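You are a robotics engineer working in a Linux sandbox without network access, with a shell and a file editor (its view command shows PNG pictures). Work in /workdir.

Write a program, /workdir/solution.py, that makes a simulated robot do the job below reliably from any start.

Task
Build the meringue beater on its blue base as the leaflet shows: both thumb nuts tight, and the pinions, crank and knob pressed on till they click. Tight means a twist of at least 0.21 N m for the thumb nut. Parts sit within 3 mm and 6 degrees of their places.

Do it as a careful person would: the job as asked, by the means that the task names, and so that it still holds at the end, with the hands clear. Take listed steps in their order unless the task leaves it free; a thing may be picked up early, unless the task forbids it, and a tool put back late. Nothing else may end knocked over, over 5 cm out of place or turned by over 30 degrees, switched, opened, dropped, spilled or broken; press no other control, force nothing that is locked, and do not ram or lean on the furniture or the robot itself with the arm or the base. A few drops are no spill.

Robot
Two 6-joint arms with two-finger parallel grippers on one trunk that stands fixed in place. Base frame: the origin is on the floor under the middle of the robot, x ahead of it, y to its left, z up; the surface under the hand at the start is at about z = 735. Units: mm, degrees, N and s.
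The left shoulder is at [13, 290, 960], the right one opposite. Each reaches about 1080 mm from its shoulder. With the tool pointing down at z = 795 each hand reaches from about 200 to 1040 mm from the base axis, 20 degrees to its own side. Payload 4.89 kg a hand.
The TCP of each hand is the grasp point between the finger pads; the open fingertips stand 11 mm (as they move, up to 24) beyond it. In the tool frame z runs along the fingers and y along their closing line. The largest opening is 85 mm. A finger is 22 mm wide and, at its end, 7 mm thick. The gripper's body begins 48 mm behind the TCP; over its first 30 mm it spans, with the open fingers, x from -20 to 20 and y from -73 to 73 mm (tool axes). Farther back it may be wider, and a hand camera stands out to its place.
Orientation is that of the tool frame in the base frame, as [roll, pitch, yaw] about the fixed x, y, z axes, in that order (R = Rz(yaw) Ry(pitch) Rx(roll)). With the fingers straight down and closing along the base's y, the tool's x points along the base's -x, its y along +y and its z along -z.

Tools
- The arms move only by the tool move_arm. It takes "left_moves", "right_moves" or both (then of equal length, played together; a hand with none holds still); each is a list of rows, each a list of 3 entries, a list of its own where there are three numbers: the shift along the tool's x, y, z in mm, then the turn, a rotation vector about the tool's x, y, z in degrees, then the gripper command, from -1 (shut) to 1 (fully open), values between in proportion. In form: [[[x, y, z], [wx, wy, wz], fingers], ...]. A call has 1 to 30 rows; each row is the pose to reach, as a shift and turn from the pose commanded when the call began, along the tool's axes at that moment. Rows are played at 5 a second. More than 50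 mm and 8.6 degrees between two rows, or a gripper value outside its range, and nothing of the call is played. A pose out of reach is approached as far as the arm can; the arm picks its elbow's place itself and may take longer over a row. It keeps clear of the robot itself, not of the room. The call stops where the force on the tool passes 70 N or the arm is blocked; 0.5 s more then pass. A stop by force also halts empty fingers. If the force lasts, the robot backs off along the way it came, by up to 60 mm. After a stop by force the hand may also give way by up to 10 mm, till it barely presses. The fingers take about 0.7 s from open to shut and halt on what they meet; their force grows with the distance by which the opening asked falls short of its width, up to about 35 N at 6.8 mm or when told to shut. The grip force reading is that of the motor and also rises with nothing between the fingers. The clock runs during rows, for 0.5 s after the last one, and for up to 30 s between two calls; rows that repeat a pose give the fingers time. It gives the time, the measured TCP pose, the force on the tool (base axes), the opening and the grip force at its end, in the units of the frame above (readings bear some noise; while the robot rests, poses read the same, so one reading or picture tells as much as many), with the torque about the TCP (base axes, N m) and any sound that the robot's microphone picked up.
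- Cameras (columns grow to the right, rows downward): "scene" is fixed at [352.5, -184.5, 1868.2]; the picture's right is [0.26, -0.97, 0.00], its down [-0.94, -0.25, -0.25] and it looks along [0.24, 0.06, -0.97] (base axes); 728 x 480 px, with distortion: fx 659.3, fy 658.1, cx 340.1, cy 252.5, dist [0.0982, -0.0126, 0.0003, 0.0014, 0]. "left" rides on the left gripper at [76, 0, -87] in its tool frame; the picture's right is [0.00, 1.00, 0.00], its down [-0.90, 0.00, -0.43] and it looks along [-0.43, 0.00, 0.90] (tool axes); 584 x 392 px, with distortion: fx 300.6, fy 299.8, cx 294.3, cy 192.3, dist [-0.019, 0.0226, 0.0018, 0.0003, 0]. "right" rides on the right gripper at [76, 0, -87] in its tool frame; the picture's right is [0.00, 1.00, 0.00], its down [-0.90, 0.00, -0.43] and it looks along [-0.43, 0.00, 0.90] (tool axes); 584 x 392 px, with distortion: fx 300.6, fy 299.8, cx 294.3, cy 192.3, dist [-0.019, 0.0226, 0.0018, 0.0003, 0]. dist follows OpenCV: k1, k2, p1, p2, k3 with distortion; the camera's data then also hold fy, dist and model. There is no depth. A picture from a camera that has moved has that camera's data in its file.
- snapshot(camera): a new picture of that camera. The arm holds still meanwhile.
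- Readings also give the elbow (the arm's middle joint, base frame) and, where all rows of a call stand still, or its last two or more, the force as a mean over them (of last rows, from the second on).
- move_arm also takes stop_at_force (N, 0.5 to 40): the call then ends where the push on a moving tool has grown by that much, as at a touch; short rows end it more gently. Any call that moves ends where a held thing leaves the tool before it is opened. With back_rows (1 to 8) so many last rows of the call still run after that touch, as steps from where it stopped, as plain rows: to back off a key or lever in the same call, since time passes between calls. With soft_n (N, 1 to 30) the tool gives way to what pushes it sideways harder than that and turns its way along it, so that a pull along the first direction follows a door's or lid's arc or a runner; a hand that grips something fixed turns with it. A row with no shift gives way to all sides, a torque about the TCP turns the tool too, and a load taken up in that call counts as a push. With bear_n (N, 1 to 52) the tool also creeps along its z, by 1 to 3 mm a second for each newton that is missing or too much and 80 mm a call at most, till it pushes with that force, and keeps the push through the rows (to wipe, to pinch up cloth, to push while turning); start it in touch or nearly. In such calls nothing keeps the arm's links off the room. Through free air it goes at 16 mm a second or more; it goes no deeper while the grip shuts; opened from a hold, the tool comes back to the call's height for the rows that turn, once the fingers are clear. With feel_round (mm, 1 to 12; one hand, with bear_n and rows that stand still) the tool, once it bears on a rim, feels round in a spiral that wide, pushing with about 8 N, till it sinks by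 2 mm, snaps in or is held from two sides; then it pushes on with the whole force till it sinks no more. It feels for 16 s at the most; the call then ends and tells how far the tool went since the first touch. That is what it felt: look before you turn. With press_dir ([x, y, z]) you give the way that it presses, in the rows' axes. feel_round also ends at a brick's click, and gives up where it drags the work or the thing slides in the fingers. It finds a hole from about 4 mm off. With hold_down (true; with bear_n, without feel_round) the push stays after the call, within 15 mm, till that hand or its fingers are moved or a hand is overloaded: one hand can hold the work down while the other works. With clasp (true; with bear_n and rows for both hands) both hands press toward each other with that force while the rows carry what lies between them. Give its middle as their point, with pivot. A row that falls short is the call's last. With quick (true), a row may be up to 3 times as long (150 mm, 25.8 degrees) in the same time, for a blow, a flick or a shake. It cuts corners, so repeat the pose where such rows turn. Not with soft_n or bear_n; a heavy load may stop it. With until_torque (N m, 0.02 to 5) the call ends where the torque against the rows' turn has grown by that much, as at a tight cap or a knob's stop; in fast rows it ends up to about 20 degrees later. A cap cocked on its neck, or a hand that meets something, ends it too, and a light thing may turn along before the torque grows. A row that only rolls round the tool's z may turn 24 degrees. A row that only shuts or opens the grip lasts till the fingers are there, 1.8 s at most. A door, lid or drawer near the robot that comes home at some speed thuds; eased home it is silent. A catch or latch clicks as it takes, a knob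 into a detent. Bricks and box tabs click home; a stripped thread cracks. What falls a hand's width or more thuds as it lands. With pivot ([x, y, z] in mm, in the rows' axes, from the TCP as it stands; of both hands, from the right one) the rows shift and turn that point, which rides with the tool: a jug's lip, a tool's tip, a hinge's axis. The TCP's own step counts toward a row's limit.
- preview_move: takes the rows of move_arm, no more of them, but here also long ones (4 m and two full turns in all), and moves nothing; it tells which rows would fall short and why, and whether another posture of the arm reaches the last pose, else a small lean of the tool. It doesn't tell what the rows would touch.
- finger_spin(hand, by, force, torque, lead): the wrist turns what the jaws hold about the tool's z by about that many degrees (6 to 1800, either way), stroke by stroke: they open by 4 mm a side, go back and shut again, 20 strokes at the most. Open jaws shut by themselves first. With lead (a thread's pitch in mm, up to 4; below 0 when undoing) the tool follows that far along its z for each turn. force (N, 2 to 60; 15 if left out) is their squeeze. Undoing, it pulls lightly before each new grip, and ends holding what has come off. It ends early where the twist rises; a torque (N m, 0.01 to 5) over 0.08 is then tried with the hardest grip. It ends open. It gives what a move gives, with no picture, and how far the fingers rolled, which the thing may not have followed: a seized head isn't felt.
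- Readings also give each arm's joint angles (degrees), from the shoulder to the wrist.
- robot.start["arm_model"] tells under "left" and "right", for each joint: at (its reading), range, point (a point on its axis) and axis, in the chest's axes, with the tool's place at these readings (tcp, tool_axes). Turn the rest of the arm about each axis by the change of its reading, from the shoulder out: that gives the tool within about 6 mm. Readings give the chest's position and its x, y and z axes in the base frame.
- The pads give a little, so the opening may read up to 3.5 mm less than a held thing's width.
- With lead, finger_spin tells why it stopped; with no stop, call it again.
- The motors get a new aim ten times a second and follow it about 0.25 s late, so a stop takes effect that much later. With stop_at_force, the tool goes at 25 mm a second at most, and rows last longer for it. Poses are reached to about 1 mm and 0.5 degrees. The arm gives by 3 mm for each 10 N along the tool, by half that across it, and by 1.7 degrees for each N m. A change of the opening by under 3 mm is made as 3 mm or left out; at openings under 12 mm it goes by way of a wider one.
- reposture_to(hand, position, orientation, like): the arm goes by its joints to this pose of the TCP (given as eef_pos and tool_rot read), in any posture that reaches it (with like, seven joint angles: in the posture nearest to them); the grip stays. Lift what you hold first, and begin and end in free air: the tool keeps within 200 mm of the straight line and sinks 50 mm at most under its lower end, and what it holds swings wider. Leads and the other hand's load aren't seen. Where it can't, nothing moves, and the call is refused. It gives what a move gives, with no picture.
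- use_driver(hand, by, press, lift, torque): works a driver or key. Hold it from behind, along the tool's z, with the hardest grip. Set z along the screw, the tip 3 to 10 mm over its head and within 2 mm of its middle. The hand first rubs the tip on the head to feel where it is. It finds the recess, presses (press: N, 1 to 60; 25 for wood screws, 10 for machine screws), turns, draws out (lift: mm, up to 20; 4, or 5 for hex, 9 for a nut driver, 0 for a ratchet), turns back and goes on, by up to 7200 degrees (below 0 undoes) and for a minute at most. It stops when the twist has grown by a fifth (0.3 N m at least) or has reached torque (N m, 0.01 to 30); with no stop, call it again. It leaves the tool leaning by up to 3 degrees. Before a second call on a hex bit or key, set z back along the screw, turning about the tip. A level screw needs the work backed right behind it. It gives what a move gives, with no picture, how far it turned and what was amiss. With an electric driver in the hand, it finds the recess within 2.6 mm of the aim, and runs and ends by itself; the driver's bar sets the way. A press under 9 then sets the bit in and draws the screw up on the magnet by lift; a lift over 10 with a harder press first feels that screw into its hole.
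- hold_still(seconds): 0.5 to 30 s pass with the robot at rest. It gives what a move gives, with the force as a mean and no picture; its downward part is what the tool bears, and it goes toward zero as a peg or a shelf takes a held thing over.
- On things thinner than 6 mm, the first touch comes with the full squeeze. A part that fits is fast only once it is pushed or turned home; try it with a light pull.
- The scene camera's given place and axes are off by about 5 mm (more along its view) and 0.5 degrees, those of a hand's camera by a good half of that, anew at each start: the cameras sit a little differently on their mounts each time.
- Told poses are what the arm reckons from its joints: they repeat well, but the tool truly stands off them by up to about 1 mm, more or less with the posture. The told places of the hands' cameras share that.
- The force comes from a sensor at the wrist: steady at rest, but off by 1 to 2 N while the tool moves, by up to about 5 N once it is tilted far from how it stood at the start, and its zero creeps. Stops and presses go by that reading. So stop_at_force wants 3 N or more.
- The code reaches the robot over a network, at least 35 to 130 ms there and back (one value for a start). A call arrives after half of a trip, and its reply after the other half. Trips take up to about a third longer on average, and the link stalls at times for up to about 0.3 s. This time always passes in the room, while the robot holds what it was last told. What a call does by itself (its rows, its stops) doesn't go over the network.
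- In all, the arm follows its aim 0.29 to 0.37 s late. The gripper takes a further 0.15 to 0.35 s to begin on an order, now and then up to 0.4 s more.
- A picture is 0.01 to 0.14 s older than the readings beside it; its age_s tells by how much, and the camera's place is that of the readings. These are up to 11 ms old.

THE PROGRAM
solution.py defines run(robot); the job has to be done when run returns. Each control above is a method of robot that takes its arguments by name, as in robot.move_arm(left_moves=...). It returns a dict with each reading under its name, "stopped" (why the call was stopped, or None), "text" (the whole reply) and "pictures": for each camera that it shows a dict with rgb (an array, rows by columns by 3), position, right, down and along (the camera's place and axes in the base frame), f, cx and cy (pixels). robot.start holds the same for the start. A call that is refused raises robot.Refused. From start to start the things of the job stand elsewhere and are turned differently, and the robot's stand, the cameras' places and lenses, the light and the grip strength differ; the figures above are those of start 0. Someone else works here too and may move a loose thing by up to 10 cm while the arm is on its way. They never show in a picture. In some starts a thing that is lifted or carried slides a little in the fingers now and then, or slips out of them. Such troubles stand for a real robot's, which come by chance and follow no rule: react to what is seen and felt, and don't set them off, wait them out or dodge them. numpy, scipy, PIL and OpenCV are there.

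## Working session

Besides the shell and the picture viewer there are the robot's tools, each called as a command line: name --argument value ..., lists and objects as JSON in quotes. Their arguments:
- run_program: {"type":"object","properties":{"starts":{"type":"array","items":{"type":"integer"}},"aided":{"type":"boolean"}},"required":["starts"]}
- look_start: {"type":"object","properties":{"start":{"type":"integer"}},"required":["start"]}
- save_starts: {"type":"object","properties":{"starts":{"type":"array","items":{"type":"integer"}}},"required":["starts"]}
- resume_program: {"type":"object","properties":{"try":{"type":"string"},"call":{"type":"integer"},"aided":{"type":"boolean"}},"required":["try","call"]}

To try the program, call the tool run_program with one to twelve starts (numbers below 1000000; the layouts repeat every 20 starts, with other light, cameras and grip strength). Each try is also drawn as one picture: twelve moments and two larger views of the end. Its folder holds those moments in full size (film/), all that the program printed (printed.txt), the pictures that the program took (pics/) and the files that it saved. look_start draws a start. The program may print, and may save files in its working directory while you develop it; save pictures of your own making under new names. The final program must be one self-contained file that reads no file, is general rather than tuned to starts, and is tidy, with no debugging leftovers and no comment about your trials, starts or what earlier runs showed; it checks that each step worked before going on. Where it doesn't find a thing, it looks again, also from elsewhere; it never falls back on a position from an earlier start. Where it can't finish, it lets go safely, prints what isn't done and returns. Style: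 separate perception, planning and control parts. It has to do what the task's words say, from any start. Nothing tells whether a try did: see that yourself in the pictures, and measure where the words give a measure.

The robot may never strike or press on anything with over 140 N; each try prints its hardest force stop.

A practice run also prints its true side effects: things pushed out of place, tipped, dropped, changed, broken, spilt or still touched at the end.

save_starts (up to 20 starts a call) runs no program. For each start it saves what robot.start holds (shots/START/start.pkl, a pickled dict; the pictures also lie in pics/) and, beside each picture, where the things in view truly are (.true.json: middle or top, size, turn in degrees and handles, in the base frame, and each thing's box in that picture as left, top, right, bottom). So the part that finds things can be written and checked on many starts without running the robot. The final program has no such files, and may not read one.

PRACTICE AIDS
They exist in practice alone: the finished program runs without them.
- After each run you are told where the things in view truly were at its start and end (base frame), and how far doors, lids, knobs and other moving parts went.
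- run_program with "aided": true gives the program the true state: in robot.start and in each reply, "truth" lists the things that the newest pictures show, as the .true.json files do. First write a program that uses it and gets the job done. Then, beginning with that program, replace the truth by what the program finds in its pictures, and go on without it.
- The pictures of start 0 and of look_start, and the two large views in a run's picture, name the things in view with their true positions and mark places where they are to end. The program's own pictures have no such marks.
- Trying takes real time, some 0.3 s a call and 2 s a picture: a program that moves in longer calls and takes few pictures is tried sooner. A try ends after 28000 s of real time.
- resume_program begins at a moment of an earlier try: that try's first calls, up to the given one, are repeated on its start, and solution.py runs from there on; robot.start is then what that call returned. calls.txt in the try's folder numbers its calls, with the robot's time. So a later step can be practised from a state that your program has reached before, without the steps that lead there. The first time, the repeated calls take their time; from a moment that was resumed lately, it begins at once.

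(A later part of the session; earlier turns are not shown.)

```bash
cd /workdir && cat src/60_job.py
```

```text
# ----------------------------------------------------------------------------
# The job: look, take, set in, check
# ----------------------------------------------------------------------------

SURVEY_X, SURVEY_Y, SURVEY_Z = (350, 610, 840), 230, 1060
ATTEMPTS = 14
PROBES = [(0, 0), (1.6, 0), (-1.6, 0), (0, 1.4), (0, -1.4), (3.2, 0), (-3.2, 0)]    # along the view, and across it
LONGEST_SLIDE = 28.0        # a part hangs at most this much lower in the fingers than believed
ARM_GIVE = 4.0              # a pulling hand lags this far behind its aim


class Job:
    def __init__(self, robot):
        self.robot, self.scene = robot, Scene()
        self.hands = [Hand(robot, 'left', 1), Hand(robot, 'right', -1)]
        self.arms = [hand.arm for hand in self.hands]
        self.goal = pose()      # of the latest way that a hand set out on
        self.surveys = 0
        self.finished = []      # the steps whose part has clicked or come tight
        self.done = []

    # -- getting about --

    def hand_of(self, move):
        return self.hands[self.arms.index(move.arm)]

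    def router(self, hand):
        return Router(self.scene, hand.arm, hand.width, hand.load, hand.held)

    def travel(self, hand, goal, opening):
        self.goal = goal
        if opening < hand.opening:
            hand.set_jaws(opening)
        rows = self.router(hand).rows(hand.tool, goal)
        if rows is None:
            raise Trouble(f'the {hand.name} hand has no free way')
        hand.follow(rows)
        hand.set_jaws(opening)

    def park(self, hand):
        home = shift(310, 450 * hand.arm.side, 1080) @ turn(y=180)
        if hand.off(home) > 10:
            self.travel(hand, home, FULL_OPENING)

    def go(self, hand, goal, opening):
        """Brings a hand to a pose, once the other one is out of its way."""
        for other in self.hands:
            if other is not hand:
                self.park(other)
        self.travel(hand, goal, opening)

    def back_off(self, hand):
        """Draws the open hand back along its fingers."""
        away = hand.arm.backed_off(hand.tool)
        hand.play(hand.rows_to(hand.arm.nearest(hand.tool @ shift(z=-STRAIGHT)), 5))
        hand.move(away, 12)

    # -- looking --

    def look(self, body, distance, hand=None, count=1):
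        """Pictures of a body from about that distance, from different sides."""
        marks = apply(body.pose, body.kind.shape.skin[::len(body.kind.shape.skin) // 30 + 1])
        ignore = self.scene.beater if body.kind is BASE else [body]
        options = [(cost + 6 * (hand not in (None, each)), each, tool) for each in self.hands
                   for cost, tool in viewpoints(self.scene, each.arm, body.middle, distance, marks, ignore)]
        pictures = []
        for _, each, tool in sorted(options, key=lambda option: option[0]):
            eye = (tool @ each.mount)[:3, 3]
            if len(pictures) < count and all(norm(eye - picture.eye) > 0.4 * distance for picture in pictures):
                if Router(self.scene, each.arm, FULL_OPENING).rows(each.tool, tool):
                    self.go(each, tool, FULL_OPENING)
                    pictures.append(each.shoot())
                    hand = each
        if not pictures:
            raise Trouble(f'no camera gets a view of the {body.kind.name}')
        return pictures

    def locate(self, body, hand=None):
        """Looks closely at a body on the bench, and round about if it has gone. Returns the pictures."""
        if body.kind is BASE:
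            return self.find_beater(hand)
        near = 130 + 0.55 * body.kind.shape.size
        for distance in (near, 300, near):
            pictures = self.look(body, distance, hand, count=2)
            T, before = find_near(self.scene, body, pictures, self.scene.others(body)), body.middle
            if T is not None:
                self.scene.put(body, T)
                if distance == near and norm(body.middle - before) < 40:
                    return pictures
            elif distance != near:
                break
        self.scene.forget(body)
        raise Trouble(f'the {body.kind.name} is not where it was')

    def bench_pictures(self):
        """Pictures of the whole bench from above, with the hands turned differently each time."""
        roll, pictures = (0, 60, -60)[self.surveys % 3], []
        self.surveys += 1
        for hand in self.hands:
            shots = []
            for x in SURVEY_X:
                tool = shift(x, SURVEY_Y * hand.arm.side, SURVEY_Z) @ turn(z=roll * hand.arm.side) @ turn(y=180)
                self.go(hand, hand.arm.nearest(tool), FULL_OPENING)
                shots.append(hand.shoot())
            pictures += hand.calibrate(shots)
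        return pictures

    def pick_out(self, kind, overview):
        """Adds to the scene the lacking things of a kind that an overview shows; doubtful ones after a closer look."""
        scene, looked_at = self.scene, []
        for score, T in scene.detect(overview, kind, scene.bodies):
            body = Body(kind, T)
            if scene.lacks(kind) and score >= 0.6 * kind.sure and not overlaps(body, scene.bodies + looked_at):
                if score < kind.sure and len(looked_at) < 3:
                    looked_at.append(body)
                    T = None
                    with suppress(Trouble):
                        T = find_near(scene, body, self.look(body, 230, count=2), scene.bodies)
                elif score < kind.sure:
                    break
                if T is not None:
                    scene.put(body, T)

    def survey(self):
        """Looks for everything that is lacking."""
        scene = self.scene
        try:
            scene.floor = BENCH_Z + scene.unknown_height()
            pictures = self.bench_pictures()
            if scene.lacks(LEAFLET):
                scene.bench = find_bench(Overview(pictures, *WHOLE_AREA))
            for kind in filter(scene.lacks, SEARCH_ORDER):
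                scene.floor = BENCH_Z + scene.unknown_height()
                self.pick_out(kind, scene.overview(pictures, *WHOLE_AREA, scene.bodies))
        finally:
            scene.floor = BENCH_Z
        return pictures

    def find_beater(self, hand=None):
        """Finds the beater after it has been moved."""
        pictures = self.look(self.scene.base, 330, hand, count=2)
        if not (find_beater(self.scene, pictures) or track_beater(self.scene, pictures)):
            raise Trouble('the beater is not where it was')
        return pictures

    def sight(self, hand, step=None):
        """Checks, from where the hand is, how its load and the beater stand."""
        picture, scene = hand.shoot(), self.scene
        if hand.load:
            hand.held = seen_in_hand(picture, hand.load.kind, hand.held, hand.grip.point)
            hand.load.pose = hand.tool @ hand.held
            if norm(rotation_vector(inverse(hand.grip.held) @ hand.held)) > 12:
                hand.grip = replace(hand.grip, held=hand.held)
                raise Trouble(f'the {hand.load.kind.name} has swung in the fingers')
        if step and not find_seat(scene, step, [picture]):
            scene.beater_lost = True
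            raise Trouble('the beater is not where it was')

    def inspect_seat(self, hand, step):
        """Looks at the place for a step's part from above."""
        body = self.scene.built.get(step.host, self.scene.base)
        if not find_seat(self.scene, step, self.look(body, 150 + 0.55 * body.kind.shape.size, hand, count=2)):
            self.find_beater(hand)

    # -- handling --

    def grasp(self, hand, move):
        """Finds the body of a planned move precisely and shuts the hand on it."""
        scene, body, grip = self.scene, move.body, move.grip
        pictures = self.locate(body, hand)
        pick = stance(scene, hand.arm, body, Spot(body.pose), grip)[1]
        if pick is None or body.loose and not lifts_freely(scene, body):
            raise Trouble(f'the {body.kind.name} cannot be taken that way')
        self.go(hand, hand.arm.backed_off(pick), grip.opening)
        motion = refit_loose(scene, body, hand.shoot(), pictures)
        if motion is None:
            raise Trouble(f'the {body.kind.name} has moved')
        body.pose, pick = motion @ body.pose, motion @ pick
        self.close_in(hand, pick, grip)
        hand.take(body, grip.spun(inverse(pick) @ body.pose))

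    def close_in(self, hand, tool, grip):
        """Brings the open fingers round a part, feeling its way."""
        hand.grip = grip
        if hand.feel(tool @ shift(z=-STRAIGHT), 5) > 3 or hand.feel(tool, 3) > 2.5:
            raise Trouble('the fingers met something on their way in')

    def carry(self, move, step=None):
        """Takes a part and sets it down on the bench or into the beater."""
        hand = self.hand_of(move)
        if move.spot.seat and move.grip.lean > 20:
            self.inspect_seat(hand, step)
        self.grasp(hand, move)
        hand.move(self.router(hand).lift_off(hand.tool), 4)
        if move.spot.seat:
            self.set_in(hand, step, self.hover_over_seat(hand, step))
        else:
            self.set_down(hand, move.spot)

    def drag(self, move):
        """Slides a part along the bench under the shut fingertips."""
        hand, body = self.hand_of(move), move.body
        self.go(hand, hand.arm.backed_off(move.pick), 0)
        hand.feel(move.pick @ shift(z=-10), 5)
        hand.feel(move.pick @ shift(z=6), 1.5)
        hand.slide((move.spot.pose - body.pose)[:3, 3])
        self.back_off(hand)
        self.scene.put(body, move.spot.pose)
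        self.locate(body, hand)

    def hover(self, hand, spot, height):
        """Brings the load over a spot. Returns the turn about its axis with which it goes there."""
        tool = stance(self.scene, hand.arm, hand.load, spot, hand.grip)[1]
        if tool is None:
            raise Trouble(f'the {hand.load.kind.name} cannot be set down that way')
        aim = tool @ hand.grip.held
        self.go(hand, hand.arm.nearest(shift(z=height) @ aim @ inverse(hand.held)), 0)
        return inverse(spot.pose) @ aim

    def hover_over_seat(self, hand, step):
        """The same for the load's seat, which it follows if the beater has been moved."""
        for _ in range(3):
            seat = self.scene.seat(step)
            spin = self.hover(hand, Spot(seat, step.rise, seat=True), max(step.rise + 22, 205 - step.seat[2]))
            self.sight(hand, step)
            if norm((self.scene.seat(step) - seat)[:3, 3]) < 10:
                return spin
        raise Trouble('the beater does not stand still')

    def set_down(self, hand, spot):
        body = hand.load
        aim = spot.pose @ self.hover(hand, spot, 45)
        self.sight(hand)
        hand.feel(shift(z=8) @ aim @ inverse(hand.held), 5)
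        hand.feel(shift(z=-3) @ aim @ inverse(hand.held), 1.5, 4)
        if body.pose[2, 3] > aim[2, 3] + LONGEST_SLIDE:
            raise Trouble('something lies where the part was to be set down')
        hand.let_go()
        self.scene.put(body, aim if spot.settled is None else spot.settled)
        self.back_off(hand)

    def set_in(self, hand, step, spin):
        """Lowers the held part onto its seat and lets go of it."""
        body = hand.load
        try:
            if not any(self.lower(hand, step, spin, probe) for probe in (PROBES if step.probe else [(0, 0)] * 3)):
                raise Trouble(f'the {step.name} does not go in')
        except Slip:
            body.pose = self.scene.seat(step) @ spin
        hand.let_go()
        self.scene.build_in(step, body)
        self.back_off(hand)

    def lower(self, hand, step, spin, probe):
        """One go at sinking the held part from just above the beater. Returns whether it sank."""
        ahead = unit((hand.tool @ hand.mount)[:3, 2] * (1, 1, 0))
        offset = probe[0] * ahead + probe[1] * np.cross(UP, ahead)

        def tool(height):
            return shift(*(offset + height * UP)) @ self.scene.seat(step) @ spin @ inverse(hand.held)

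        def height():
            return (hand.load.pose - self.scene.seat(step))[2, 3]

        def push_home():
            if step.push and height() < step.slack + 6:
                hand.sink(step.push)

        hand.feel(tool(step.rise), 5)
        self.sight(hand, step)
        hand.feel(tool(step.rise - 3))
        hand.feel(tool(-4), 2 if step.rise < 70 else 4, 4 if step.probe else TOUCH)
        if height() > step.slack:
            hand.sink(6 if step.probe else 10)
        push_home()
        if height() > step.slack and not step.probe:
            hand.bear(10, feel_round=3)
            push_home()
        if height() <= step.slack and not (step.probe and height() < -3):
            return True
        hand.feel(shift(z=step.rise - height()) @ hand.tool, 3, 15)
        return False

    def reach_for(self, step, choice):
        """Brings a hand to just above a part on the beater. Returns the hand, its pose on the part, and the grip."""
        body = self.scene.built[step.name]
        move = plan_hold(self.scene, self.arms, step, choice)
        if move is None:
            raise Trouble(f'no hand reaches the {step.name}')
        hand, before = self.hand_of(move), body.pose
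        self.go(hand, hand.arm.backed_off(move.pick), move.grip.opening)
        self.sight(hand, step)
        if norm((body.pose - before)[:3, 3]) > 10:
            raise Trouble('the beater has moved')
        return hand, shift(*(body.pose - before)[:3, 3]) @ move.pick, move.grip

    def set_in_anew(self, step):
        """Takes a part that has stuck on its way down, and lowers it again."""
        hand, tool, grip = self.reach_for(step, step.kind.grips)
        body = self.scene.built[step.name]
        self.close_in(hand, tool, grip)
        hand.take(body, grip.spun(inverse(tool) @ body.pose))
        self.scene.take_out(step)
        self.set_in(hand, step, turn(z=heading(body.pose) - heading(self.scene.base.pose) if body.kind.round else 0))
        return hand

    def check_seated(self, hand, step, slack):
        """Looks whether a step's part sits in its place, at most `slack` too high. Raises if it has gone."""
        scene, body = self.scene, self.scene.built[step.name]
        if shows_built(scene, step, [hand.shoot()]) and sits_well(scene, step, slack):
            return True
        pictures = self.look(body, 150 + 0.55 * body.kind.shape.size, hand, count=2)
        if not track_beater(scene, pictures):
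            pictures = self.find_beater(hand)
        if not shows_built(scene, step, pictures):
            scene.take_out(step)
            scene.drop(body)
            self.finished = [other for other in self.finished if other is not step]
            raise Trouble(f'the {step.name} is not on the beater')
        return sits_well(scene, step, slack)

    def press(self, step):
        hand, tool, _ = self.reach_for(step, [step.press])
        home = shift(z=(self.scene.seat(step) - self.scene.built[step.name].pose)[2, 3]) @ tool
        hand.feel(tool @ shift(z=-10), 5)
        hand.feel(home @ shift(z=6), 1.5)
        if not -4 < (hand.tool - home)[2, 3] < step.slack + 4:
            raise Trouble(f'the fingertips missed the {step.name}')
        hand.press_home()
        self.back_off(hand)
        if not any(each.clicked for each in self.hands):
            raise Trouble(f'the {step.name} did not click')
        return hand

    def screw(self, step):
        hand, tool, grip = self.reach_for(step, [step.screw])
        self.close_in(hand, tool, grip)
        tight = any(hand.spin(720) for _ in range(6))
        body = self.scene.built[step.name]
        body.pose = shift(z=(hand.tool - tool)[2, 3]) @ body.pose
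        self.back_off(hand)
        if not tight:
            raise Trouble(f'the {step.name} did not come tight')
        return hand

    # -- the steps --

    def take_stock(self):
        """Finds all things, and which side of the base is its front."""
        pictures = self.survey()
        if any(self.scene.lacks(kind) for kind in SEARCH_ORDER):
            pictures += self.survey()
        if self.scene.lacks(BASE):
            raise Trouble('the base is not to be found')
        base = self.scene.base
        evidence = front_evidence(base, pictures, self.scene.others(base))
        if abs(evidence) < 0.2:
            evidence += front_evidence(base, self.look(base, 240, count=3), self.scene.others(base))
        if evidence < 0:
            base.pose = base.pose @ turn(z=180)

    def bring_within_reach(self):
        """Draws the base nearer where the hands could not press or screw on it."""
        scene = self.scene
        goal = tow_goal(scene, self.arms)
        for _ in range(5):
            move = out_of_reach(self.arms, scene.base.pose) > 1 and plan_tow(scene, self.arms, goal)
            if not move:
                break
            hand, way = self.hand_of(move), (move.spot.pose - scene.base.pose)[:3, 3]
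            self.grasp(hand, move)
            hand.feel(shift(*(way + ARM_GIVE * unit(way))) @ hand.tool, 2, 35)
            hand.let_go()
            self.back_off(hand)
            self.find_beater(hand)

    def make_room(self):
        """Moves the parts that the growing beater would hem in."""
        for body in hemmed_in(self.scene, self.arms):
            move = move_aside(self.scene, self.arms, body)
            if move:
                self.carry(move)

    def bring(self, step):
        """Brings a step's part to its seat, by way of the bench where need be. Returns the hand that did."""
        scene, looked = self.scene, False
        for _ in range(8):
            move = plan_step(scene, self.arms, step)
            if move and move.grip is step.kind.drag:
                self.drag(move)
            elif move:
                self.carry(move, step)
                if move.spot.seat:
                    return self.hand_of(move)
            elif looked:
                break
            elif scene.lacks(step.kind):
                self.survey()
            else:
                self.locate(next(body for body in scene.all(step.kind) if body.loose))
            looked = not move
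        raise Trouble(f'the {step.kind.name} cannot be found or taken')

    def fit_part(self, step):
        """Does one step of the leaflet, or what is left of it."""
        hand = self.hands[0] if step.name in self.scene.built else self.bring(step)
        if not self.check_seated(hand, step, step.slack + 1.5):
            if step in self.finished or not self.check_seated(self.set_in_anew(step), step, step.slack + 2.5):
                raise Trouble(f'the {step.name} does not sit in its place')
        if step.press or step.screw:
            hand = self.press(step) if step.press else self.screw(step)
            self.finished.append(step)
            if not self.check_seated(hand, step, 3.5):
                raise Trouble(f'the {step.name} is not down on its seat')

    def put_away(self, hand):
        """Sets the held part down on a free place of the bench."""
        hand.feel(hand.arm.nearest(shift(z=25) @ hand.tool), 4, 15)
        spots = [(stance(self.scene, hand.arm, hand.load, spot, hand.grip)[0] + spot.risk, spot)
                 for spot in bench_spots(self.scene, hand.load)]
        if not spots:
            raise Trouble('there is no free place on the bench')
        self.set_down(hand, min(spots, key=lambda option: option[0])[1])

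    def recover(self):
        """Leaves both hands empty and clear of things, and finds what has been lost."""
        scene = self.scene
        for hand in self.hands:
            body = hand.load
            if body and body.loose and hand.holds(hand.grip):
                self.put_away(hand)
            elif body:
                hand.let_go()
                if body.loose:
                    scene.drop(body)
            if min(gaps(scene, hand.arm, hand.tool[None], hand.width, leeway=5))[0] < 15:
                hand.set_jaws(max(hand.grip.opening if hand.grip else 0, hand.opening))
                self.back_off(hand)
            if body and body.loose:
                self.locate(body, hand)
        if scene.beater_lost:
            self.find_beater()
            scene.beater_lost = False

    def persist(self, action, *arguments):
        """Tries an action again and again, tidying up after each trouble and shunning what led to it."""
        self.scene.shunned.clear()
        for attempt in range(ATTEMPTS):
            try:
                if attempt:
                    self.recover()
                return action(*arguments)
            except Exception as trouble:
                reason = str(trouble) if isinstance(trouble, Trouble) else repr(trouble)
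                print(f'Trouble: {reason}.')
                self.scene.shunned.append(self.goal)
        raise Trouble(reason)

    def build(self):
        self.persist(self.take_stock)
        self.persist(self.bring_within_reach)
        with suppress(Trouble):
            self.persist(self.make_room)
        for step in STEPS:
            for hand in self.hands:
                hand.clicked = False
            self.persist(self.fit_part, step)
            self.done.append(step)

    def stand_clear(self):
        """Leaves both hands empty and out of the way. A part that finds no better place is set straight down."""
        with suppress(Trouble):
            self.persist(self.recover)
        for hand in self.hands:
            with suppress(Trouble):
                if hand.load:
                    hand.feel(shift(z=BENCH_Z - hand.tool[2, 3]) @ hand.tool)
                    hand.let_go()
                    self.back_off(hand)
                self.persist(self.park, hand)


def run(robot):
    job = Job(robot)
    try:
        job.build()
    except Trouble as trouble:
        print(f'Gave up: {trouble}.')
    job.stand_clear()
    missing = [step.name for step in STEPS if step not in job.done]
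    print(f'Not done: {", ".join(missing)}.' if missing else 'The beater is built.')
```

```bash
cd /workdir && cat src/20_parts.py
```

```text
# ----------------------------------------------------------------------------
# The things of the job. A part's frame has its origin under its axis, with z
# up, x along the line of the posts and y toward the back as it sits in the
# finished beater.
# ----------------------------------------------------------------------------

BENCH_Z = 735.0
PLATE_Z, DECK_Z = 14.8, 140.5       # the tops of the base's plate and of the deck
POST_X = 82.0
WHISK_X, WHISK_Y = 21.0, -12.0
GEAR_Y = 19.7
CRANK_THROW = 48.0
RACK_HOLE_X = 34.0
PAD_WIDTH, PAD_LENGTH, PAD_THICKNESS = 22.0, 37.5, 7.5
FULL_OPENING = 85.2


def fingertip(opening):
    """How far the fingertips stand beyond the TCP."""
    return float(np.interp(opening, [0, 10, 21, 32, 43, 54, 64, 75, 85.3],
                           [24.1, 24.4, 24.2, 23.4, 22.1, 20.2, 17.8, 14.6, 10.9]))


@dataclass(eq=False)
class Grip:
    """A way to hold a part."""
    held: np.ndarray        # the part's pose in the tool frame
    point: tuple            # of the part, between the pads
    width: float
    opening: float          # of the jaws on the way in and out
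    lean: float             # of the tool, from the part's axis
    risk: float

    def spun(self, held):
        """The same grip on a round part that is turned about its axis."""
        return replace(self, held=held, point=apply(inverse(held) @ self.held, self.point))

    def cramped(self):
        """Forms of it for where there is little room: barely open, or with the edges of the pads."""
        return [replace(self, held=shift(x) @ self.held, opening=self.width + 7, risk=self.risk + 8) for x in (0, 6, -6)]


def grips(point, width, depths, closing=90.0, room=16.0, flips=(0,), risk=0.0, aside=0.0, axis=np.eye(4)):
    """Grips on a point of a part. depths: for each lean, how far the point lies inside the fingertips.
    aside: how far it lies toward a leaning pad's lower corner. axis: turns the direction from which the leans count."""
    result = []
    for flip, (lean, depth) in product(flips, depths.items()):
        for signed in sorted({lean, -lean}):
            tool = shift(*point) @ axis @ turn(z=closing - 90 + flip) @ turn(y=180 + signed)
            tool = tool @ shift(np.sign(signed) * aside, 0, depth - fingertip(width))
            result.append(Grip(inverse(tool), point, width, min(width + room, FULL_OPENING), lean, risk))
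    return result


def pressing(height, y=0):
    """The shut fingertips, upright on a part's top."""
    return grips((0, y, height), 0, {0: 0}, room=0)[0]


@dataclass(eq=False)
class Rest:
    """A way in which a part stays on the bench."""
    pose: np.ndarray        # above a point of the bench
    level: float            # the height at which its colour shows
    period: float = 360.0   # it looks the same after this turn; 0 where it is round
    risk: float = None      # of setting it down this way; None where that is never done
    depth: float = 1.0      # how far above `level` it adds to the coloured patch
    tips: tuple = (0,)      # it falls into this rest when let go at these angles about its x axis
    backdrop: float = 0.0   # known things up to this height may show behind it


@dataclass(eq=False)
class Kind:
    name: str
    shape: Shape
    colour: str
    rests: list
    sure: float             # the score from which a sighting of it is believed
    count: int = 1
    round: bool = False
    grips: list = field(default_factory=list)
    tumbles: list = field(default_factory=list)     # further rests, which it takes only by a fall
    turning: list = field(default_factory=list)     # further grips, good only for turning it over
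    marks: dict = field(default_factory=dict)       # points just under its skin whose colours tell which way up it is
    drag: Grip = None                               # how it is slid away from where it cannot be taken

    @cached_property
    def landings(self):
        """All rests that a fall may end in: on the bench, on the base's plate or on the deck."""
        least = 0 if self.colour in ('blue', 'rough') else PLATE_Z
        return [replace(rest, pose=shift(z=floor) @ rest.pose, level=rest.level + floor, backdrop=max(floor, least) + 6)
                for rest in self.rests + self.tumbles for floor in (0, PLATE_Z, DECK_Z)]


def lying(shape, roll):
    """The pose in which a shape rests on the bench once it is turned by `roll`."""
    x, y, _ = apply(roll, shape.middle)
    return shift(-x, -y, -apply(roll, shape.skin)[:, 2].min()) @ roll


def teeth(count, root, tip):
    middle = (root + tip) / 2
    tooth = np.array([(root, -1.58), (middle, -1.58), (tip, -0.8), (tip, 0.8), (middle, 1.58), (root, 1.58)])
    return np.vstack([tooth @ turn(z=360 * k / count)[:2, :2].T for k in range(count)])


def base_kind():
    shape = Shape(3.0).extruded(hull(*[(i * 80, j * 40, 26) for i in (1, -1) for j in (1, -1)]), 3, PLATE_Z)
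    shape.turned([(52.4, 14.8), (55, 14.8), (55, 20.6), (52.4, 20.6)], rims=(1, 2, 3), sides=False)
    for x in (POST_X, -POST_X):
        shape.turned([(0, 14.8), (10, 14.8), (9, 20.7), (6.9, 20.7), (6.9, 132), (3.9, 132), (3.9, 186.8),
                      (2.8, 188), (0, 188)], rims=(1, 2, 4, 6), x=x)
    by_post = [grip for x, closing in product((POST_X, -POST_X), (0, 45, 90, 135))
               for grip in grips((x, 0, 42), 13.8, {44: 6}, closing, flips=(0, 180))]
    return Kind('base', shape, 'blue', [Rest(pose(), 14, 180)], 1.15, grips=by_post)


def jar_kind():
    shape = Shape(3.0).turned([(0, 0), (49.5, 0), (50, 112), (47.5, 112), (47, 4), (0, 4)], sides=False)
    for z, radius in ((30.6, 49.5), (55.6, 49.5), (81.7, 49.5), (110.5, 49.5)):
        shape.line(circle(0, 0, radius), z)
    return Kind('jar', shape, 'glass', [Rest(pose(), 110.5, 0, 0)], 0.52, round=True,
                grips=grips((0, 48.1, 100), 4, {0: 14, 15: 14, 30: 14}, room=22, flips=(0, 180)))


def seal_kind():
    shape = Shape(2.5).turned([(45.5, 7), (50.5, 7), (50.5, 0), (53, 0), (53, 12), (45.5, 12)],
                              rims=(0, 3, 4, 5))
    return Kind('seal', shape, 'red', [Rest(pose(), 11, 0, 0, tips=(0, 70))], 1.05, round=True,
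                grips=grips((0, 48.6, 9), 8.8, {0: 6.5, 15: 4.5}, room=13, flips=(0, 180)),
                tumbles=[Rest(lying(shape, turn(y=180)), 8, 0)],
                turning=grips((0, 48.6, 2), 8.8, {125: -2}, room=16, flips=(0, 180)))


def deck_kind():
    outline = hull((POST_X, 0, 13), (-POST_X, 0, 13), (0, 0, 56.5))
    shape = Shape(2.5).extruded(outline, 0, 8, [(x, WHISK_Y, 17.5) for x in (WHISK_X, -WHISK_X)])
    for x in (POST_X, -POST_X):
        shape.turned([(5.7, 8), (10.5, 8), (10.5, 34), (5.7, 34)], rims=(1, 2, 3), x=x)
    shape.turned([(5.2, 8), (8.3, 8), (8.3, 18), (5.2, 18)], rims=(1, 2, 3), y=GEAR_Y)
    return Kind('deck', shape, 'blue', [Rest(pose(), 7, risk=0)], 1.15,
                grips=grips((0, WHISK_Y, 4), 14.5, {0: 2.5}, closing=0, room=9, flips=(0, 180))
                + grips((0, GEAR_Y, 14), 16.6, {0: 4.5, 20: 1}, flips=(0, 180), risk=6))


def whisk_kind():
    shape = Shape(1.5).turned([(0, 0), (6, 1), (13, 14), (15, 27), (13.7, 39), (3, 68), (0, 68)], sides=False)
    shape.turned([(0, 68), (2.5, 68), (2.5, 107.5), (15.3, 107.5), (16.6, 109), (16.6, 115.5), (20.1, 115.5),
                  (20.1, 118.3), (7, 118.3), (7, 123.3), (4, 123.3), (4, 138.6), (2.8, 140), (0, 140)],
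                 rims=(3, 6, 7, 8, 9, 11))
    rests = [Rest(pose(), 117, 0, 15), Rest(lying(shape, turn(y=86.7)), 20, risk=1),
             Rest(lying(shape, turn(y=93)), 24)]
    return Kind('whisk', shape, 'grey', rests, 0.95, 2, True,
                grips((0, 0, 132), 8, {0: 7, 15: 6, 30: 3.8, 42: 1.9})
                + grips((0, 0, 88), 5, {87: 12, 107: 11}, risk=1))


def pinion_kind():
    outline = teeth(11, 7.7, 12.35)
    shape = Shape(0.8).extruded(outline, 0, 10, [(0, 0, 4.7)])
    shape.ribs = np.array([(x, y, z) for x, y in outline[norm(outline) > 12] for z in np.arange(0.4, 10, 0.8)])
    shape.turned([(4.7, 10), (8, 10), (8, 16), (4.7, 16)], rims=(2, 3))
    tumbles = [Rest(lying(shape, turn(y=180)), 15, 360 / 11),
               Rest(shift(z=-1.5) @ lying(shape, turn(y=90)), 6, risk=1, depth=14),
               Rest(shift(z=-1.4) @ lying(shape, turn(y=111)), 6, depth=14)]
    return Kind('pinion', shape, 'yellow', [Rest(pose(), 9, 360 / 11, 0, tips=(0, 20))], 0.6, 2, True,
                grips((0, 0, 7), 21, {0: 5, 15: 4, 30: 3.1, 42: 2.4}, aside=5.5), tumbles,
                grips((0, 0, 6), 21, {65: 0.5}) + grips((0, 0, 5), 21, {90: 5, 135: 2.5}))


def gear_kind():
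    holes = [(x, y, 4.5) for x, y in circle(0, 0, 15.47, 6)]
    shape = Shape(1.2).extruded(teeth(30, 25.25, 28.9), 15.4, 24.2, holes)
    shape.turned([(0, 0), (4, 0), (4, 15.4), (0, 15.4)])
    shape.turned([(0, 24.2), (5.5, 24.2), (5.5, 41.6), (3.53, 42.6), (3.53, 55), (2.5, 56), (0, 56)], rims=(1, 2, 4))
    rests = [Rest(pose(), 23, 60, 8), Rest(lying(shape, turn(y=31.8)), 8, risk=2, depth=26),
             Rest(lying(shape, turn(y=129)), 6, depth=42)]
    return Kind('gear', shape, 'red', rests, 0.6, round=True,
                grips=grips((0, 0, 35), 11, {0: 8.5, 15: 6, 30: 3.8}) + grips((0, 0, 41), 11, {85: 10}, risk=2),
                turning=grips((0, 0, 19.8), 54.5, {0: 4, 32: 6, 72: 5, 88: 5}))


def bridge_kind():
    outline = hull((POST_X, 0, 12.1), (-POST_X, 0, 12.1), (0, GEAR_Y, 15.8))
    shape = Shape(2.0).extruded(outline, 0, 6, [(POST_X, 0, 5.75), (-POST_X, 0, 5.75), (0, GEAR_Y, 6.4)])
    by_arm = [grip for side in (1, -1) for x, y, width, skew in ((45, 5.2, 38, 8), (88, 0, 25.4, 0))
              for grip in grips((side * x, y, 3), width, {0: 1.8}, 90 - side * skew, 12, (0, 180), risk=x / 10)]
    return Kind('bridge', shape, 'grey', [Rest(shift(z=16), 21), Rest(pose(), 5, risk=0)], 1.25,
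                grips=grips((0, 11.7, 3), 47.6, {0: 5, 15: 3}, flips=(0, 180))
                + grips((0, 11.7, 3), 47.6, {0: 1.8}, flips=(0, 180), risk=2), turning=by_arm, drag=pressing(6, y=6))


def nut_kind():
    shape = Shape(1.0).turned([(3.9, 0), (7, 0), (7, 6), (13.8, 6), (13.8, 15.2), (13, 16), (3.9, 16)], rims=(3, 4, 6))
    tumbles = [Rest(lying(shape, turn(y=180)), 9, 0), Rest(lying(shape, turn(y=90)), 8, risk=1, depth=16),
               Rest(lying(shape, turn(y=40)), 6, depth=16)]
    marks = {'yellow': rings((5.5, 0.7), (6.3, 3)), 'grey': rings((6, 15.3), (11, 15.3), (10.5, 6.7), (13.1, 11))}
    return Kind('nut', shape, 'grey', [Rest(pose(), 15, 0, 0)], 1.15, 2, True,
                grips((0, 0, 11), 27.6, {0: 8, 15: 6, 30: 4}), tumbles,
                grips((0, 0, 11), 27.6, {45: 2.5, 90: 6}) + grips((0, 0, 6), 27.6, {135: 1.5}), marks)


def crank_kind():
    shape = Shape(1.0).turned([(4.4, 0), (10, 0), (10, 19), (8.6, 20), (0, 20)], rims=(0, 1, 2))
    shape.extruded(rectangle(8.7, -5.1, CRANK_THROW - 6.2, 5.1), 0, 7.8)
    shape.turned([(0, 0), (8, 0), (8, 9), (2.4, 9), (2.4, 26), (0, 26)], rims=(1, 2, 4), x=CRANK_THROW)
    sides = [Rest(lying(shape, turn(x=90 * s) @ turn(z=-2.4 * s)), 10, risk=1) for s in (1, -1)]
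    upright = grips((0, 0, 11), 20, {0: 8.5, 15: 6}, flips=(0, 180))
    slanted = grips((0, 0, 21.3), 20, {70: 4.8}, closing=0, room=12, flips=(0, 180), risk=1)
    endwise = [grip for side in (90, -90)
               for grip in grips((0, 0, 10), 20, {0: 7.5, 22: 4}, flips=(0, 180), risk=1, axis=turn(x=side))]
    inverted = Rest(shift(z=-1) @ lying(shape, turn(y=189)), 18, risk=2, depth=6)
    turning = (grips((23, 0, 4.5), 66, {90: 4, 127: 1}, closing=0, room=14, flips=(0, 180), aside=2.5)
               + grips((0, 0, 9), 20, {171: 4}, flips=(0, 180)))
    return Kind('crank', shape, 'grey', sides + [Rest(pose(), 7, risk=0, tips=(0, 22, -22))], 1.2,
                grips=upright + slanted + endwise, tumbles=[inverted], turning=turning)


def knob_kind():
    shape = Shape(1.0).turned([(3, 0), (8.3, 0), (8, 5.8), (11.65, 18), (12.5, 25), (10.5, 32.1), (5, 35.3), (0, 36)],
                              rims=(0, 1, 5))
    depths = {0: 12, 20: 9, 40: 4.6, 55: 6.5, 62: 6.5, 68: 8.3, 75: 8, 82: 10, 93: 9, 105: 7}
    return Kind('knob', shape, 'rough', [Rest(lying(shape, turn(y=81.5)), 13, risk=1), Rest(pose(), 25, 0, 3)],
                0.9, round=True, grips=grips((0, 0, 24), 25, depths))


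def rack_kind():
    shape = Shape(4.0).extruded(rectangle(-67.5, -38, 67.5, 38), 0, 7)
    shape.extruded(rectangle(-67.5, -26, 67.5, 26), 122, 130, [(x, 0, 17.7) for x in (RACK_HOLE_X, -RACK_HOLE_X)])
    for x in (-67.5, 60.5):
        shape.extruded(rectangle(x, -26, x + 7, 26), 7, 122, edges=False, corners=True)
    return Kind('rack', shape, 'grey', [Rest(pose(), 6, 180)], 0.95)


def block_kind():
    shape = Shape(2.0).extruded(rectangle(-23, -23, 23, 23), 0, 18, [(0, 0, 4.5)])
    return Kind('block', shape, 'wood', [Rest(pose(), 17, 90)], 1.15)


def bridge_rest_kind():
    shape = Shape(3.0).extruded(rectangle(-104, -15, 104, 27), 0, 5)
    for x in (-61, 49):
        shape.extruded(rectangle(x, -15, x + 12, 27), 5, 16)
    return Kind('bridge rest', shape, 'wood', [], np.inf)


def leaflet_kind():
    shape = Shape(8.0).extruded(rectangle(-210.5, 0, 210.5, 300), -3, 0)
    return Kind('leaflet', shape, 'foreign', [Rest(shift(z=4.5) @ turn(x=60), 4, depth=250)], 1.2)


BASE, JAR, SEAL, DECK, WHISK = base_kind(), jar_kind(), seal_kind(), deck_kind(), whisk_kind()
PINION, GEAR, BRIDGE, NUT = pinion_kind(), gear_kind(), bridge_kind(), nut_kind()
CRANK, KNOB, RACK, BLOCK = crank_kind(), knob_kind(), rack_kind(), block_kind()
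BRIDGE_REST, LEAFLET = bridge_rest_kind(), leaflet_kind()


@dataclass(eq=False)
class Body:
    """A thing and where it is believed to be."""
    kind: Kind
    pose: np.ndarray
    built_in: bool = False

    @property
    def middle(self):
        return apply(self.pose, self.kind.shape.middle)

    @property
    def loose(self):
        """Whether it is a part that still waits to be built in."""
        return bool(self.kind.grips) and not self.built_in

    def distance(self, points, reach=np.inf):
        return self.kind.shape.distance(apply(inverse(self.pose), points), reach)


@dataclass(eq=False)
class Step:
    """One part of the leaflet."""
    name: str
    kind: Kind
    seat: tuple             # of the part's origin, in the frame of the base
    rise: float             # this far above its seat it is still free of the beater
    slack: float = 2.5      # this far above its seat it may come to rest when lowered
    host: str = None        # the earlier part that it is centred on, where not the base
    probe: bool = False     # it would swing in the fingers if dragged, so it is tried at several spots instead
    push: float = 0.0       # with this force it is pushed down before it is let go
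    press: Grip = None      # how it is pressed home
    screw: Grip = None      # how it is screwed tight


STEPS = [
    Step('jar', JAR, (0, 0, 15), 12),
    Step('seal', SEAL, (0, 0, 120), 14, 8, 'jar'),
    Step('deck', DECK, (0, 0, 132), 63, 2.5, push=17),
    Step('left whisk', WHISK, (-WHISK_X, WHISK_Y, 24.5), 123, 3, 'deck'),
    Step('right whisk', WHISK, (WHISK_X, WHISK_Y, 24.5), 123, 3, 'deck'),
    Step('left pinion', PINION, (-WHISK_X, WHISK_Y, 148), 23, 5, 'left whisk', press=pressing(16)),
    Step('right pinion', PINION, (WHISK_X, WHISK_Y, 148), 23, 5, 'right whisk', press=pressing(16)),
    Step('drive gear', GEAR, (0, GEAR_Y, 134), 23, 3, 'deck'),
    Step('bridge', BRIDGE, (0, 0, 166), 31, 3),
    Step('left thumb nut', NUT, (-POST_X, 0, 172), 23, 11, screw=NUT.grips[0]),
    Step('right thumb nut', NUT, (POST_X, 0, 172), 23, 11, screw=NUT.grips[0]),
    Step('crank', CRANK, (0, GEAR_Y, 176), 21, 7, 'bridge', press=pressing(20)),
    Step('knob', KNOB, (CRANK_THROW, GEAR_Y, 185), 24, 8, 'crank', probe=True, press=pressing(36)),
]
STEP_NAMED = {step.name: step for step in STEPS}


def finger_blocks(opening):
    """The corners, in the tool frame, of convex blocks that make up the fingers."""
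    y, tip = opening / 2, fingertip(opening)
    pad = rectangle(y, tip - PAD_LENGTH, y + PAD_THICKNESS, tip)
    bone = rectangle(y + 6, tip - 40, y + 14, tip - 6)
    links = [(y - 1, tip - 42), (y + 14, tip - 37), (y + 34, tip - 45), (y / 2 + 54, -66), (y / 2 - 1, -66)]
    return [np.array([(x, side * u, v) for u, v in outline for x in (-half, half)])
            for outline, half in ((pad, PAD_WIDTH / 2), (bone, 8), (links, 19)) for side in (1, -1)]
```

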